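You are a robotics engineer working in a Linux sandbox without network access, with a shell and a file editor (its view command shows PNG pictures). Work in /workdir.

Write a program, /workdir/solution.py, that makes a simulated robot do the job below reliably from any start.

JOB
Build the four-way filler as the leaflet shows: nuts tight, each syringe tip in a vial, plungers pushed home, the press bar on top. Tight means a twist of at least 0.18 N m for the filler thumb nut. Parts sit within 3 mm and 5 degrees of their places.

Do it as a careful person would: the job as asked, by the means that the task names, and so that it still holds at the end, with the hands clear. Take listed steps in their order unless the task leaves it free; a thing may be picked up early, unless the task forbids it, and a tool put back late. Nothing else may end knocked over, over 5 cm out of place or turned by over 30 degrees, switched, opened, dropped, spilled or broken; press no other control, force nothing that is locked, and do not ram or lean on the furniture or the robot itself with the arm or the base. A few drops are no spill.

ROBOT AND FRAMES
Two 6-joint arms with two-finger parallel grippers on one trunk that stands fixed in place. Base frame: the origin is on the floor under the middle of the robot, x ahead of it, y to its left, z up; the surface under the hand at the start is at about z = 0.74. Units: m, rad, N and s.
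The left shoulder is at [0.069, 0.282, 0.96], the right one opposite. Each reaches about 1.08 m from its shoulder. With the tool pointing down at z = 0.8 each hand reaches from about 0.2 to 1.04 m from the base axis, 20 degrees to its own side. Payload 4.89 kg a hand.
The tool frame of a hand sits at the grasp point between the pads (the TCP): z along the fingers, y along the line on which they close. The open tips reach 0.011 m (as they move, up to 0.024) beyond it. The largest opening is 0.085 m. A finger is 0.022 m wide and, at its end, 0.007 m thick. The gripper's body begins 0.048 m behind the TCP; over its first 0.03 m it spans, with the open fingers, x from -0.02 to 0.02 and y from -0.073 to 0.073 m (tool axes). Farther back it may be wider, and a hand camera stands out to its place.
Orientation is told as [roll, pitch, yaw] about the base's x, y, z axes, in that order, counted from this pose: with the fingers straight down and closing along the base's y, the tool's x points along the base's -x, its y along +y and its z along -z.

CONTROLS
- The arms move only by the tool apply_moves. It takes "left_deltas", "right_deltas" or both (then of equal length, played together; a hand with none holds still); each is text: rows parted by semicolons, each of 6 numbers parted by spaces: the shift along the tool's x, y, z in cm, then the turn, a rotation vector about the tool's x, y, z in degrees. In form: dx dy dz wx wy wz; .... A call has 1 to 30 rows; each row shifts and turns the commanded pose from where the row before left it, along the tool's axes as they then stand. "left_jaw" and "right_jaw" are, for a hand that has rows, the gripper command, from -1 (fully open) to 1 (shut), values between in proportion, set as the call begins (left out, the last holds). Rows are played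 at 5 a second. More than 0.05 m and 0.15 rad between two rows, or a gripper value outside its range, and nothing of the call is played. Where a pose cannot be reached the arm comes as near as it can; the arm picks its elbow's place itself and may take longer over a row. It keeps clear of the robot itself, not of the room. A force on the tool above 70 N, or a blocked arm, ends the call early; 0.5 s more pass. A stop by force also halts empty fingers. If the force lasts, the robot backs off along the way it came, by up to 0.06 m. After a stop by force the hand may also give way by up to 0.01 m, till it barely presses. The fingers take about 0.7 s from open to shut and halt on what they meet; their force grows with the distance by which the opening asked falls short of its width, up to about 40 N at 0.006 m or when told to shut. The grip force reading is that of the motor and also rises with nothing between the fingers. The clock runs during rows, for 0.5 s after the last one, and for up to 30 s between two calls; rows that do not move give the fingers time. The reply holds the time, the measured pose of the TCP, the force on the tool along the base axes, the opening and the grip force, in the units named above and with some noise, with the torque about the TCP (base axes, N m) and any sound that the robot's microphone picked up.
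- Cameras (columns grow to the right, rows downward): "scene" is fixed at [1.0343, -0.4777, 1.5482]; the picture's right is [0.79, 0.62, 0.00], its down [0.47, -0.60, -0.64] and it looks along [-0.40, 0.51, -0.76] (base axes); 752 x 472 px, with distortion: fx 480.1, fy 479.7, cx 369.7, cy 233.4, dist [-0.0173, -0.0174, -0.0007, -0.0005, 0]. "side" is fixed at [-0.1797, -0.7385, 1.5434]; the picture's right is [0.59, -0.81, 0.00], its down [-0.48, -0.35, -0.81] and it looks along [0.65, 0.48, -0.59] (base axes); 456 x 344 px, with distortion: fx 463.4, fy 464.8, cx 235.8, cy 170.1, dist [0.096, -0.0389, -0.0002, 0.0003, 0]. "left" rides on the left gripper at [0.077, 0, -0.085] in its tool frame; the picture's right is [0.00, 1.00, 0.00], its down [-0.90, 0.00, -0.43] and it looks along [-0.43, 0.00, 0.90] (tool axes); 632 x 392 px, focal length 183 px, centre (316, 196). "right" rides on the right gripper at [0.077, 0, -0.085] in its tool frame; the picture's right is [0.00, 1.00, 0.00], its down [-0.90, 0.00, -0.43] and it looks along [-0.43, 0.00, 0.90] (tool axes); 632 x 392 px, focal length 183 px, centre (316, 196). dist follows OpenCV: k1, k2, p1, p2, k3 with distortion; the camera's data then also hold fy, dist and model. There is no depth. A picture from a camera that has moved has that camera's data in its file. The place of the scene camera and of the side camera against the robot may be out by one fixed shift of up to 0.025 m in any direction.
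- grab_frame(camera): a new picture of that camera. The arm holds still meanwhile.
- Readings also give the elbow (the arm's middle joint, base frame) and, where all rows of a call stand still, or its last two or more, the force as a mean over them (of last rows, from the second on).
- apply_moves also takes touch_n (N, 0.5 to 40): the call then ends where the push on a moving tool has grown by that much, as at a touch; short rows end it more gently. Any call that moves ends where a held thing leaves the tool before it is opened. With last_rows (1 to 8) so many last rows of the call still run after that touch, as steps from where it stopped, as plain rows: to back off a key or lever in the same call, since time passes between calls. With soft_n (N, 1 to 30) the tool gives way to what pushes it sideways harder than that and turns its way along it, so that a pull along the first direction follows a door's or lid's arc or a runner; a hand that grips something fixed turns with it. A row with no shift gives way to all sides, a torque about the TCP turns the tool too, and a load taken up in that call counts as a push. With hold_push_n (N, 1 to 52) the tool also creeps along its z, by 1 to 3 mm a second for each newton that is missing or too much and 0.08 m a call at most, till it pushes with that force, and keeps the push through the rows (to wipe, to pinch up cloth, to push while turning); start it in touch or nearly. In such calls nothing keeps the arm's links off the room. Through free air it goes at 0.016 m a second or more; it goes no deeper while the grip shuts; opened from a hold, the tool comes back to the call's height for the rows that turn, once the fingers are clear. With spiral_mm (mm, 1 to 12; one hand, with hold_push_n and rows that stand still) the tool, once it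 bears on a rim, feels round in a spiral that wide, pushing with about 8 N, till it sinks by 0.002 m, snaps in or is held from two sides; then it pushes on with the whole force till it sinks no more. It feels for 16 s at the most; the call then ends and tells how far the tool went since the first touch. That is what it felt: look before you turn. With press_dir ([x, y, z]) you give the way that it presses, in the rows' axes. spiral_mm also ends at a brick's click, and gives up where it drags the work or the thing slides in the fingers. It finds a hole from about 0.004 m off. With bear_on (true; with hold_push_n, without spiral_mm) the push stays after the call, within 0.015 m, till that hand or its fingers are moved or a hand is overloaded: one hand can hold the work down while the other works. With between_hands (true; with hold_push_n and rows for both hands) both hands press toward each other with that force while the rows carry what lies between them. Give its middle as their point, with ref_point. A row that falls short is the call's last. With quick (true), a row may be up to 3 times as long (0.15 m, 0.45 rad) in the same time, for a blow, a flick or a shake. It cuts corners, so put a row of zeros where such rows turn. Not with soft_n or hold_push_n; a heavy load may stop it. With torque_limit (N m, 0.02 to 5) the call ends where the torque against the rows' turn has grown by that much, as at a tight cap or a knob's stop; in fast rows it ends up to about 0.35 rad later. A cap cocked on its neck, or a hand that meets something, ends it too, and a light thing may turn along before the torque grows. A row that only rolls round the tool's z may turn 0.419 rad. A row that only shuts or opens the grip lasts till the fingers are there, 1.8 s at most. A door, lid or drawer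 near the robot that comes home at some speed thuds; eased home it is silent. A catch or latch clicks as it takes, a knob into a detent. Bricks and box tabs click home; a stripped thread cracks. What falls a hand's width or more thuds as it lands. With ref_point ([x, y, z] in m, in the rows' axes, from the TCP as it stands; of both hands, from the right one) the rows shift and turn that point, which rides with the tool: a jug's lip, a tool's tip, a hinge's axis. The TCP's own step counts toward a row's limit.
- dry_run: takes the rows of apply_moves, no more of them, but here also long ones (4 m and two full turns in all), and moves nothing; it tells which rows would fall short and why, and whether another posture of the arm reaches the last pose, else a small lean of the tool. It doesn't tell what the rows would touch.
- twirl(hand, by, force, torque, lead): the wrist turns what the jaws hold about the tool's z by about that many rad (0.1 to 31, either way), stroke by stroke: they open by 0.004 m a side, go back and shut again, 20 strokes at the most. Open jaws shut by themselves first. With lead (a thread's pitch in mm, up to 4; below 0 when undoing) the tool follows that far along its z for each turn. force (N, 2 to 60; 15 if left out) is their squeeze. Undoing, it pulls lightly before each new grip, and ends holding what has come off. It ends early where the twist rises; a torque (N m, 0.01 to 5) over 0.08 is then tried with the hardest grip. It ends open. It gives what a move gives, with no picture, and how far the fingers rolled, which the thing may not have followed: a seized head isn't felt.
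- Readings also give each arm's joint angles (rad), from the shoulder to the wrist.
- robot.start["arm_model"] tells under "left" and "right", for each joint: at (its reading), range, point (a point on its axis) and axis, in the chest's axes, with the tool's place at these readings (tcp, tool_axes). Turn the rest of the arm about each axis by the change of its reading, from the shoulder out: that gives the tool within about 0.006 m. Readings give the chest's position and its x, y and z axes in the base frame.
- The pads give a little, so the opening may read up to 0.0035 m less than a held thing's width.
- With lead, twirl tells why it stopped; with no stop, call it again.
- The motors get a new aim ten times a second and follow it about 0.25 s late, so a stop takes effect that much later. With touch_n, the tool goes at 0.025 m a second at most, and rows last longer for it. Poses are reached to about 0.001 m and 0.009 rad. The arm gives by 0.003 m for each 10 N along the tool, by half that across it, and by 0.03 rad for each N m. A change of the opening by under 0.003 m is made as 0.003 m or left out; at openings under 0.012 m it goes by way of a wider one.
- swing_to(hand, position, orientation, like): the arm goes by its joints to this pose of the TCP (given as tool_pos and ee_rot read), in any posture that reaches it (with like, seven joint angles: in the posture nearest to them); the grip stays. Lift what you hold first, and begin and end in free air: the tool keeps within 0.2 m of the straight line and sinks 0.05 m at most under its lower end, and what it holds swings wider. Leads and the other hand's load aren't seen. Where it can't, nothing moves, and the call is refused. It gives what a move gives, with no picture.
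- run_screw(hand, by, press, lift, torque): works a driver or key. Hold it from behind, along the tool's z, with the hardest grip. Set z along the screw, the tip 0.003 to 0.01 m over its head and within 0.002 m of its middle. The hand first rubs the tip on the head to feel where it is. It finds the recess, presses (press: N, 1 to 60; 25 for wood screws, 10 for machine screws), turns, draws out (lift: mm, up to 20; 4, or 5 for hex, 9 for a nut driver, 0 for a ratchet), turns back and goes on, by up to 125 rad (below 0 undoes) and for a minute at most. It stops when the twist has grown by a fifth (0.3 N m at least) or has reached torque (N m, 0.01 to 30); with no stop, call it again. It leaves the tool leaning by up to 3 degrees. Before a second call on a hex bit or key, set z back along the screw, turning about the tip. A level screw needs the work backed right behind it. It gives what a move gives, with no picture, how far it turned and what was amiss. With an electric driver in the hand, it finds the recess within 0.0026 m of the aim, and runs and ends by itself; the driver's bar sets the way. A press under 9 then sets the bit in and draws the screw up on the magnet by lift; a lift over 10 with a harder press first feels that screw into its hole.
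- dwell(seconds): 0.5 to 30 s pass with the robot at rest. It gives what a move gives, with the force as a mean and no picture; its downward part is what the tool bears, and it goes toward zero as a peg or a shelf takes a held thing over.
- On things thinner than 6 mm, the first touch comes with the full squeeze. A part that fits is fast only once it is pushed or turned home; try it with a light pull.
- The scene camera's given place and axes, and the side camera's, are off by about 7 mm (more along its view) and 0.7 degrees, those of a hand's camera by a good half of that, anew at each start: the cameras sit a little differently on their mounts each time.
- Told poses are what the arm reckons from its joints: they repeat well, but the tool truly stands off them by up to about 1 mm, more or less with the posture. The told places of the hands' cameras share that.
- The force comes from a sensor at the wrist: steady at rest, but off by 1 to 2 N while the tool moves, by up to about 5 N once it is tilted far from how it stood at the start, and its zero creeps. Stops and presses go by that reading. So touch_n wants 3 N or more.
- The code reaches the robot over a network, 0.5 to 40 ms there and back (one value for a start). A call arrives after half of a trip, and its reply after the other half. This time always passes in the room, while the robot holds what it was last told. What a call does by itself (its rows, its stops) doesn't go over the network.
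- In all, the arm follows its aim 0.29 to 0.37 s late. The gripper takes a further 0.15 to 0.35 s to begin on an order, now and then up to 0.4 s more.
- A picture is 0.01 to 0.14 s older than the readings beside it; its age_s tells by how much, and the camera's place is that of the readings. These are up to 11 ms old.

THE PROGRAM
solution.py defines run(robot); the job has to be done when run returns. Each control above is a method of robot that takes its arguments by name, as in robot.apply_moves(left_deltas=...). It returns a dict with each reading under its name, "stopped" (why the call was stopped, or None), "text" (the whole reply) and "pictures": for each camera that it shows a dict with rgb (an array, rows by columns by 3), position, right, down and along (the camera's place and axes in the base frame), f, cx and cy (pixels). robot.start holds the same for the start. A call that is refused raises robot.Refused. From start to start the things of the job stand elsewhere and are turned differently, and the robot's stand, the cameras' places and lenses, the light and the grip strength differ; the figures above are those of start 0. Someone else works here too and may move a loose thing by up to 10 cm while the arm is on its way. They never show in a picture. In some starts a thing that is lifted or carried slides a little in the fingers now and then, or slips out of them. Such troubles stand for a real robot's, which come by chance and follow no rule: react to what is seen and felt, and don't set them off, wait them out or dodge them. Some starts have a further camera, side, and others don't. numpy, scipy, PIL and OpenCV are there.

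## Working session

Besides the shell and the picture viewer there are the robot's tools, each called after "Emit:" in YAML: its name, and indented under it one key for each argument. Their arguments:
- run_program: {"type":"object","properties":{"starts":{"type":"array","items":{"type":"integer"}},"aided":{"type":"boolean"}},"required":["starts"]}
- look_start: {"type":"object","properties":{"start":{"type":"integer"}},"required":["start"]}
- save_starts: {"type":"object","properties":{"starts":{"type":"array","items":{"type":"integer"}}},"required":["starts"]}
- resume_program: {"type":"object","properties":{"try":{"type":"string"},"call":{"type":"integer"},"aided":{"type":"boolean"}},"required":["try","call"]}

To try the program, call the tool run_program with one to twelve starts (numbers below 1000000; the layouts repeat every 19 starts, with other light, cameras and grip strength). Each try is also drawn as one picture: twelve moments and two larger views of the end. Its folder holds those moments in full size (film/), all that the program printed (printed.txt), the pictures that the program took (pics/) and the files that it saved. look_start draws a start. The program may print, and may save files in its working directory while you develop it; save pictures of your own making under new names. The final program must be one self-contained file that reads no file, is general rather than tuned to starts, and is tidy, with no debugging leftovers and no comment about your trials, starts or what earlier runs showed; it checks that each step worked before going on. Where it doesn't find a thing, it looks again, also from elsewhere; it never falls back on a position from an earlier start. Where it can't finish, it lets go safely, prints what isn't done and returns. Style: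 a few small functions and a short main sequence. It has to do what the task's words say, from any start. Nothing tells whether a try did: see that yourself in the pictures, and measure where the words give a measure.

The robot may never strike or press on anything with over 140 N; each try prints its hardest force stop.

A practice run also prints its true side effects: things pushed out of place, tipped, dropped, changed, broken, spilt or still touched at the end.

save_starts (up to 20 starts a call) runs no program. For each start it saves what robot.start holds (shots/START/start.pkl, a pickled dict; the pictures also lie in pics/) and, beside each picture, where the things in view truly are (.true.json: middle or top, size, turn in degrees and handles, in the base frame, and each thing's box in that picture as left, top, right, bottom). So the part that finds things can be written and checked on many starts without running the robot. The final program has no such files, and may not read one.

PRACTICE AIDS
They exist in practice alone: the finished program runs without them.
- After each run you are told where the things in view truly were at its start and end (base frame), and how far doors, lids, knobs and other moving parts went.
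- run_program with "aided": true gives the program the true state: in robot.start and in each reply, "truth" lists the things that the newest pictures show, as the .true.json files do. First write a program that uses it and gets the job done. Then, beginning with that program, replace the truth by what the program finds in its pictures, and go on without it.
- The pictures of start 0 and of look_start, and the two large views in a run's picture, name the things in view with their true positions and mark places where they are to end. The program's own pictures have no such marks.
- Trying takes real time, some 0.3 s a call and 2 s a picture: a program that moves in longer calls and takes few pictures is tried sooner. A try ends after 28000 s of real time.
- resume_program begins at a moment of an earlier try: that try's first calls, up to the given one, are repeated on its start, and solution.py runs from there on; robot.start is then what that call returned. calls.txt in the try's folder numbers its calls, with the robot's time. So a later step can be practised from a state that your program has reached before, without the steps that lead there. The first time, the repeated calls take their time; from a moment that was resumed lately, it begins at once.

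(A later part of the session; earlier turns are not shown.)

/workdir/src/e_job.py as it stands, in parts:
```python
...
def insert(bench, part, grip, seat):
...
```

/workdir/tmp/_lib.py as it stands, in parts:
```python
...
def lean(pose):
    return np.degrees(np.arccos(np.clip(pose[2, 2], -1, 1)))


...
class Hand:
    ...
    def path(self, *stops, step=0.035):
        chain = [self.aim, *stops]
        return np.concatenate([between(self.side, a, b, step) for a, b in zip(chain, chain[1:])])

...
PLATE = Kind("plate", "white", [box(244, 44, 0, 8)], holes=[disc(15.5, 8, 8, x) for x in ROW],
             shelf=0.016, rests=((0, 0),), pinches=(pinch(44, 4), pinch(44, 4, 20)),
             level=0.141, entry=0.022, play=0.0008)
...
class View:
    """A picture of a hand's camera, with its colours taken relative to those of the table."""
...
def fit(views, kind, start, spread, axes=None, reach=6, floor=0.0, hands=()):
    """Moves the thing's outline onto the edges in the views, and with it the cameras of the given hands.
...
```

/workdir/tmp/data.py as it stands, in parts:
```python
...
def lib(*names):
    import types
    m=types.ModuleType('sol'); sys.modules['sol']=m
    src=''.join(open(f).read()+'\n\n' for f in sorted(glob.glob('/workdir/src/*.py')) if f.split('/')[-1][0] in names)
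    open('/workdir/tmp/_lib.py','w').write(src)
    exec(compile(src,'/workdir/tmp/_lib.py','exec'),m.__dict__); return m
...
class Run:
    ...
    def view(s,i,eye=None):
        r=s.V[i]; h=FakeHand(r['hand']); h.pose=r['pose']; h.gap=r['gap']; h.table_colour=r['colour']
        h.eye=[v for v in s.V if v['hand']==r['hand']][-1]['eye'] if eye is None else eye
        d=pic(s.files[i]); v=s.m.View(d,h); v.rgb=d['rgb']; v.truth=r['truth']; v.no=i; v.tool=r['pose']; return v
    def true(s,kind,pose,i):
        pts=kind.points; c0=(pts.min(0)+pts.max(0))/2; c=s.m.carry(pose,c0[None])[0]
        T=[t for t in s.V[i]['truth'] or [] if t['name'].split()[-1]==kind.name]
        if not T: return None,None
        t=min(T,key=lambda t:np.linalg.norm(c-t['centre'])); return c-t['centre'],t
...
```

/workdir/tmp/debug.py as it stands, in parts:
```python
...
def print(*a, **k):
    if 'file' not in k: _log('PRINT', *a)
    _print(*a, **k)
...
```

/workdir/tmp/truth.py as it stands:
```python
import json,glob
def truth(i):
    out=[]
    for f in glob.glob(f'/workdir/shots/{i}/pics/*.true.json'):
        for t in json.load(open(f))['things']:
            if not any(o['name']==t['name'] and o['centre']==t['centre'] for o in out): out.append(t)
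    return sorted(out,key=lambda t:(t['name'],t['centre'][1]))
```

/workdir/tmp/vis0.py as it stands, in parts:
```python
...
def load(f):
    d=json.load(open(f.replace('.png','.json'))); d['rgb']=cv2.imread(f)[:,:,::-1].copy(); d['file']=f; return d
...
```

View /workdir/tmp/a.png

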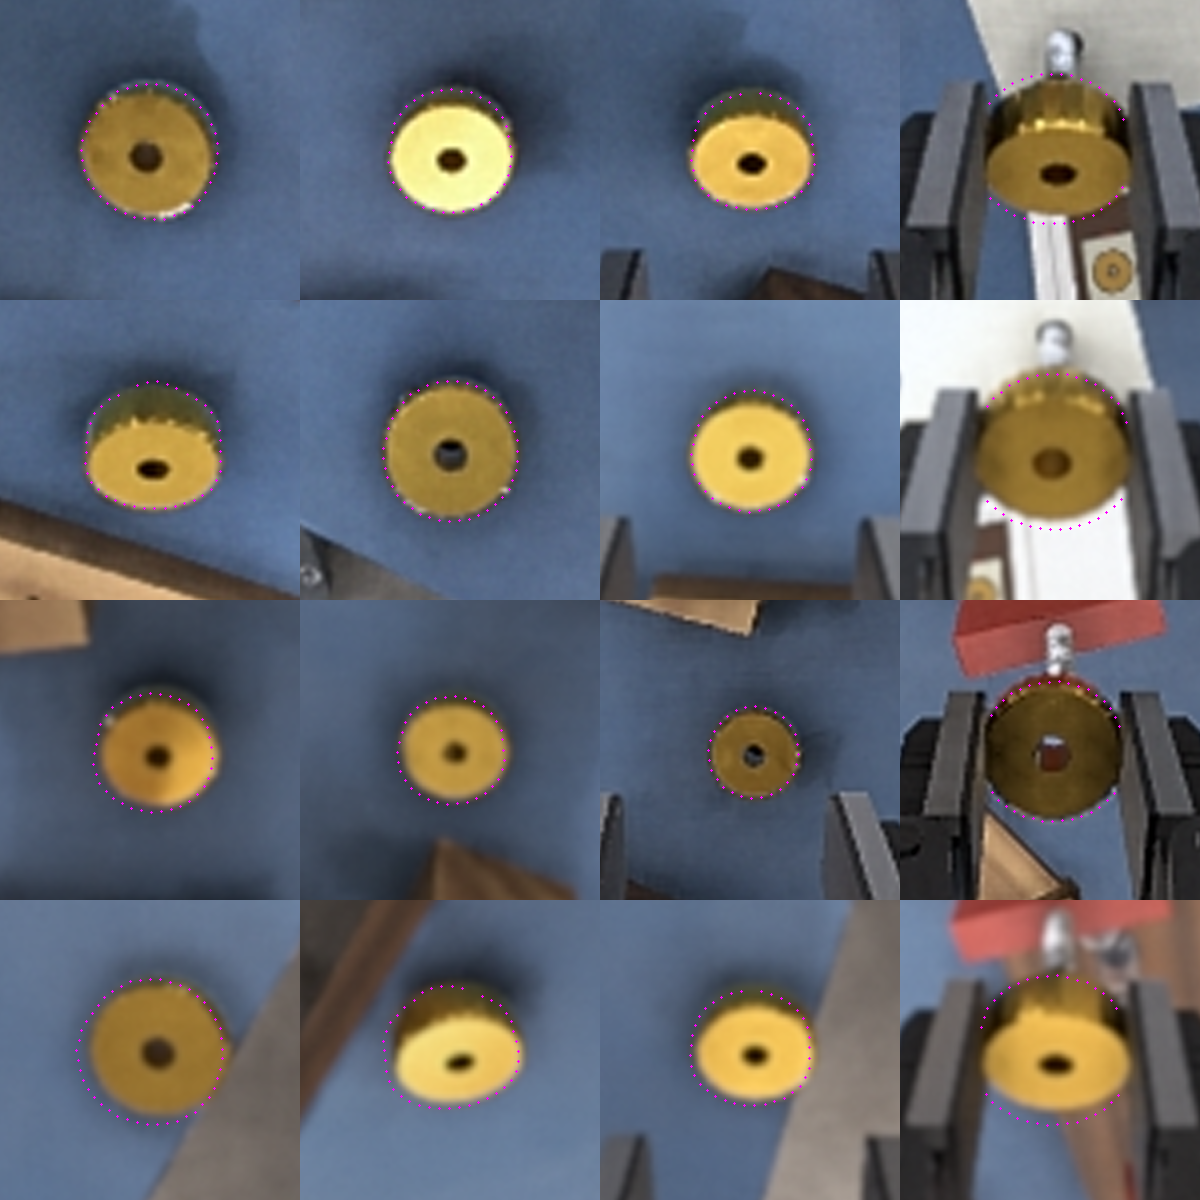

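```bash
cd /workdir; cat > tmp/t7.py <<'E'
import sys; sys.path.insert(0,'tmp')
from data import *
m=lib('a','b','c','d')
runs=[Run(m,d) for d in sorted(glob.glob('runs/024_*'))]
orig=m.View.contrast
def ev(kind,whos,label):
    for who in whos:
        E=[]
        for R in runs:
            for f in R.F:
                if f['kind']==kind.name and f['who']==who:
                    vs=[R.view(i,R.V[i]['eye']) for i in f['views']]
                    p,s=m.fit(vs,kind,f['start'],f['spread'],f['axes'],f['reach'],f['floor'])
                    e,t=R.true(kind,p,max(f['views']))
                    if t and np.linalg.norm(e)<.01: E.append(f"({np.hypot(*e[:2])*1000:.1f} {e[2]*1000:+.1f} {m.lean(p):.1f}/{t['tilt']} s{s:.2f})")
        print(label,who,*E)
def setc(f): m.View.contrast=lambda s,c: f(s).astype(np.float32)
L=lambda s: np.log(s.tone)
for n,f in dict(orig=lambda s:orig(s,'brass'),log=lambda s:L(s)@[0,1,-1],log2=lambda s:L(s)@[.2,.6,-.8],clip=lambda s:np.tanh(L(s)@[0,2,-2])*.6,clip2=lambda s:np.tanh(L(s)@[-.5,3,-2.5])*.6).items():
    setc(f); ev(m.NUT,['examine'],'nut '+n)
for n,f in dict(orig=lambda s:orig(s,'green'),log=lambda s:L(s)@[-.5,1,-.5]).items():
    setc(f); ev(m.BAR,['examine','see_load','check'],'bar '+n)
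H=m.PLATE.holes
for n,f in dict(orig=lambda s:orig(s,'white'),log=lambda s:L(s)@[.25,0,.35],sat=lambda s:np.tanh(orig(s,'white')-.7)).items():
  for h in (H,[]):
    m.PLATE.holes=h; setc(f); ev(m.PLATE,['examine','see_load'],f'plate {n} {len(h)}')
E
python3 tmp/t7.py
```

```text
nut orig examine (0.6 +2.6 17.0/0 s0.91) (0.2 +2.2 11.5/0 s0.80) (0.5 +2.7 15.5/0 s0.79) (0.5 -0.3 7.4/0 s0.77)
nut log examine (0.8 +2.5 16.4/0 s0.86) (0.8 +1.4 8.0/0 s0.73) (0.8 +1.8 17.5/0 s0.82) (0.9 +0.1 10.6/0 s0.81)
nut log2 examine (0.9 +2.6 19.0/0 s0.85) (0.7 +1.8 8.9/0 s0.70) (0.6 +1.8 15.6/0 s0.83) (0.8 +0.1 9.8/0 s0.81)
nut clip examine (0.2 +1.6 6.8/0 s0.97) (0.5 +0.3 6.3/0 s0.76) (0.1 +1.0 8.6/0 s0.87) (0.7 -0.1 7.7/0 s0.92)
nut clip2 examine (0.1 +1.2 6.6/0 s0.94) (0.6 +0.4 6.1/0 s0.78) (0.4 +1.0 12.3/0 s0.91) (0.7 -0.2 7.2/0 s0.92)
bar orig examine (0.7 -0.2 6.6/0 s0.78)
bar orig see_load (0.6 -0.2 0.3/6 s0.94)
bar orig check (0.4 -0.9 0.1/0 s1.00)
bar log examine (0.4 +0.5 1.8/0 s0.63)
bar log see_load (0.8 -0.3 0.5/6 s0.74)
bar log check (0.3 -1.0 0.1/0 s0.94)
plate orig 4 examine (0.7 +0.4 2.0/0 s0.72) (1.1 +0.5 1.7/0 s0.71) (0.4 +0.3 1.8/0 s0.69)
plate orig 4 see_load (1.9 +2.3 0.3/2 s0.75) (0.9 +1.9 0.6/1 s0.73) (2.0 +1.4 0.4/2 s0.73)
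plate orig 0 examine (0.3 +0.0 0.2/0 s0.99) (0.9 +0.2 0.1/0 s0.98) (0.4 -0.1 0.1/0 s0.99)
plate orig 0 see_load (0.5 +0.1 0.3/2 s1.00) (1.0 +0.9 0.3/1 s0.96) (0.4 +0.3 0.3/2 s0.97)
plate log 4 examine (0.3 -0.1 0.0/0 s0.70) (1.0 +0.3 0.8/0 s0.75) (0.4 -0.2 0.1/0 s0.69)
plate log 4 see_load (2.0 +2.3 0.2/2 s0.79) (0.9 +1.8 0.5/1 s0.69) (2.0 +1.5 0.5/2 s0.72)
plate log 0 examine (0.2 -0.1 0.4/0 s0.99) (0.9 -0.0 0.2/0 s0.97) (0.4 -0.2 0.3/0 s0.99)
plate log 0 see_load (0.5 +0.1 0.3/2 s1.00) (1.0 +1.2 0.4/1 s0.94) (0.4 +0.5 0.4/2 s0.97)
plate sat 4 examine (0.6 +0.4 1.8/0 s0.72) (1.1 +0.6 1.6/0 s0.71) (0.4 +0.4 1.7/0 s0.69)
plate sat 4 see_load (1.9 +2.4 0.2/2 s0.75) (1.0 +2.0 0.6/1 s0.72) (2.0 +1.5 0.5/2 s0.73)
plate sat 0 examine (0.3 +0.0 0.2/0 s0.99) (0.9 +0.2 0.2/0 s0.99) (0.4 -0.1 0.1/0 s0.99)
plate sat 0 see_load (0.5 +0.1 0.3/2 s1.00) (1.0 +1.0 0.2/1 s0.96) (0.4 +0.4 0.3/2 s0.97)
```

```bash
cd /workdir; python3 - <<'E'
import pickle,numpy as np
for d,y0 in (('024_start7',-86),('024_start18',-93)):
  V,F=pickle.load(open(f'runs/{d}/dbg.pkl','rb'))
  for i in range(64,min(len(V),94)):
    v=V[i]; print(i,v['call'],[(int(t['centre'][1]*1000),int(t['yaw']-y0),t['tilt']) for t in v['truth'] if 'barrel' in t['name'] and t['centre'][2]>.8],end=' | ' if i%2==0 else '\n')
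  print()
  break
E
grep -c . runs/024_start3/log.txt; grep -E 'peck|PRINT|release' runs/024_start3/log.txt | cut -c1-200 | head -20; grep -E 'see_load|fit pick' runs/024_start3/log.txt | cut -c1-150 | head -14
```

```text
64 274 [] | 65 279 [(-121, 0, 0)]
66 285 [(-121, 1, 0)] | 67 287 [(-121, 1, 0)]
68 292 [(-81, 0, 0), (-121, 1, 0)] | 69 298 [(-81, 0, 0), (-121, 1, 0)]
70 300 [(-81, 0, 0), (-121, 1, 0)] | 71 305 [(-42, 0, 1), (-81, 0, 0), (-121, 1, 0)]
72 311 [(-42, 1, 0), (-81, 0, 0), (-121, 1, 0)] | 73 313 [(-42, 1, 0), (-81, 0, 0), (-121, 1, 0)]
74 318 [(-2, 1, 0), (-42, 1, 0), (-81, 0, 0), (-121, 1, 0)] | 75 324 [(-2, 0, 0), (-42, 1, 0), (-81, 0, 0), (-121, 1, 0)]
76 329 [(-2, 0, 0), (-42, 1, 0), (-81, 0, 0), (-121, 1, 0)] | 77 334 [(-2, 0, 0), (-42, 1, 0), (-81, 0, 0), (-121, 1, 0)]
78 351 [(-2, 0, 0), (-42, 1, 0), (-81, 0, 0), (-121, 1, 0)] | 79 354 [(-2, 0, 0), (-42, 1, 0), (-81, 0, 0), (-121, 1, 0)]
80 360 [(-2, 0, 0), (-42, 1, 0), (-81, 0, 0), (-121, 1, 0)] | 81 403 [(-2, 0, 0), (-42, 1, 0), (-82, 1, 0), (-121, 1, 0)]
82 407 [(-2, 0, 0), (-42, 1, 0), (-82, 1, 0), (-121, 1, 0)] | 83 413 [(-2, 0, 0), (-42, 1, 0), (-82, 1, 0), (-121, 1, 0)]
84 428 [(-2, 0, 0), (-41, 6, 0), (-82, 1, 0), (-121, 1, 0)] | 85 430 [(-2, 0, 0), (-41, 6, 0), (-82, 1, 0), (-121, 1, 0)]
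86 435 [(-2, 0, 0), (-41, 6, 0), (-82, 1, 0), (-121, 1, 0)] | 87 448 [(-2, 1, 0), (-41, 6, 0), (-82, 1, 0), (-121, 1, 0)]
88 452 [(-2, 1, 0), (-41, 6, 0), (-82, 1, 0), (-121, 1, 0)] | 89 455 [(-2, 1, 0), (-41, 6, 0), (-82, 1, 0), (-121, 1, 0)]
90 457 [(-2, 1, 0), (-41, 6, 0), (-82, 1, 0), (-121, 1, 0)] | 91 459 [(-2, 1, 0), (-41, 6, 0), (-82, 1, 0), (-121, 1, 0)]
92 464 [(-2, 1, 0), (-41, 6, 0), (-82, 1, 0), (-121, 1, 0)] | 93 488 [(-2, 1, 0), (-41, 6, 0), (-82, 1, 0), (-121, 1, 0)]

90
  76   185   peck 4.1! -0.4
  77   187 release 0.3 F[-1.0, -1.4, 3.0] M[0.16, -0.04, 0.03]
 105   245   peck 4.3! 4.1! 4.2! 4.1! 4.1! 4.3! 4.2! 0.9
 106   247 release -0.1 F[0.0, 0.0, 1.1] M[0.03, 0.05, 0.0]
 122   282   peck 4.6! 0.7
 123   285 release 0.7! F[-0.2, 0.3, 0.8] M[-0.04, -0.03, 0.0]
 139   324   peck 3.5! -0.1
 140   326 release 0.6 F[0.6, 0.7, 0.7] M[0.13, -0.03, -0.01]
 210   450   peck 4.0! 3.5! 4.2! 4.2! 3.8! 4.2! 4.1! 3.9! 3.9! 4.1! 2.9! 4.0! 4.0! 4.1! 4.0! 3.8! 4.3! 3.2! 4.1! 4.2! 4.1! 4.2! 3.9! 3.2! 3.0! 4.3! 4.2! 3.2! 0.7
 211   452 release 0.3 F[0.3, 1.4, 0.9] M[0.31, -0.05, -0.03]
 227   484   peck 4.5! 4.3! 0.6
 228   486 release 0.1 F[-2.5, -0.3, 1.2] M[0.03, 0.22, 0.01]
 319   629   peck 6.4! 6.4! 6.4! 6.2! 6.7! 6.0! 6.2! 6.4! 6.2! 7.0! 6.2! 6.1! 6.1! 6.1! 6.2! 6.5! 6.3! 4.7! 6.3! 6.2! 6.2! 6.3! 6.3! 6.5! 6.3! 6.3! 6.3! 6.3! 5.2! 6.5! 6.2! 6.3! 5.9! 6.1! 6.2! 5.1! 4.
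 319   629 PRINT the plate did not go into its seat
 319   629 PRINT Not done: the plate did not go into its seat
  66   163   fit pick vial v28 sup 0.66 pl 0.66 moved[ 1.1  0.2 -0. ] err[0.2 0.6 0. ] tilt 0.0/0
  72   177   fit see_load vial v29 sup 0.72 pl 0.57 moved[-0.  -0.2 -0. ] err[-0.5 -0.2 -0.4] tilt 3.2/0
  84   208   fit pick vial v31 sup 0.63 pl 0.70 moved[-0.2 -0.3 -0. ] err[-0.1  0.7  0. ] tilt 0.0/0
  89   218   fit see_load vial v32 sup 0.83 pl 0.34 moved[-0.1  0.2  0.4] err[-0.1  0.6 -0.4] tilt 1.7/0
 112   260   fit pick vial v34 sup 0.80 pl 0.83 moved[-0.   0.4 -0. ] err[-0.8  0.1  0. ] tilt 0.0/0
 118   274   fit see_load vial v35 sup 0.82 pl 0.46 moved[-0.1  0.4  0.4] err[-0.2 -0.1  0. ] tilt 1.7/0
 129   300   fit pick vial v37 sup 0.60 pl 0.28 moved[ 0.5 -0.5 -0. ] err[-0.2 -2.5  0. ] tilt 0.0/0
 135   316   fit see_load vial v38 sup 0.76 pl 0.71 moved[ 0.3 -1.2 -1. ] err[ 0.3  1.4 -0.8] tilt 0.9/0
 147   346   fit pick upright v40 sup 0.93 pl 0.75 moved[-0.4  1.3 -0. ] err[-0.7 -0.1  0.5] tilt 0.0/0 yaw 0.0
 152   356   fit see_load upright v41 sup 0.77 pl 0.62 moved[-0.2  0.4 -0.3] err[-1.1 -0.2 -0.4] tilt 0.2/0 yaw 0.2
 216   460   fit pick upright v43 sup 0.95 pl 0.75 moved[-0.6  1.5 -0. ] err[-0.5  0.1  0.5] tilt 0.0/0 yaw 0.5
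 221   473   fit see_load upright v44 sup 0.79 pl 0.65 moved[-0.3 -0.1 -0.1] err[-0.4 -0.2  0.2] tilt 0.2/0 yaw -0.5
 240   515   fit pick plate v49 sup 0.66 pl 0.71 moved[0.5 0.3 0. ] err[-0.4  0.9  0.5] tilt 1.7/0 yaw -0.2
 245   525   fit see_load plate v50 sup 0.73 pl 0.44 moved[-0.2 -1.8  1.1] err[-0.5 -0.8  1.9] tilt 0.6/1 yaw -0.2
```

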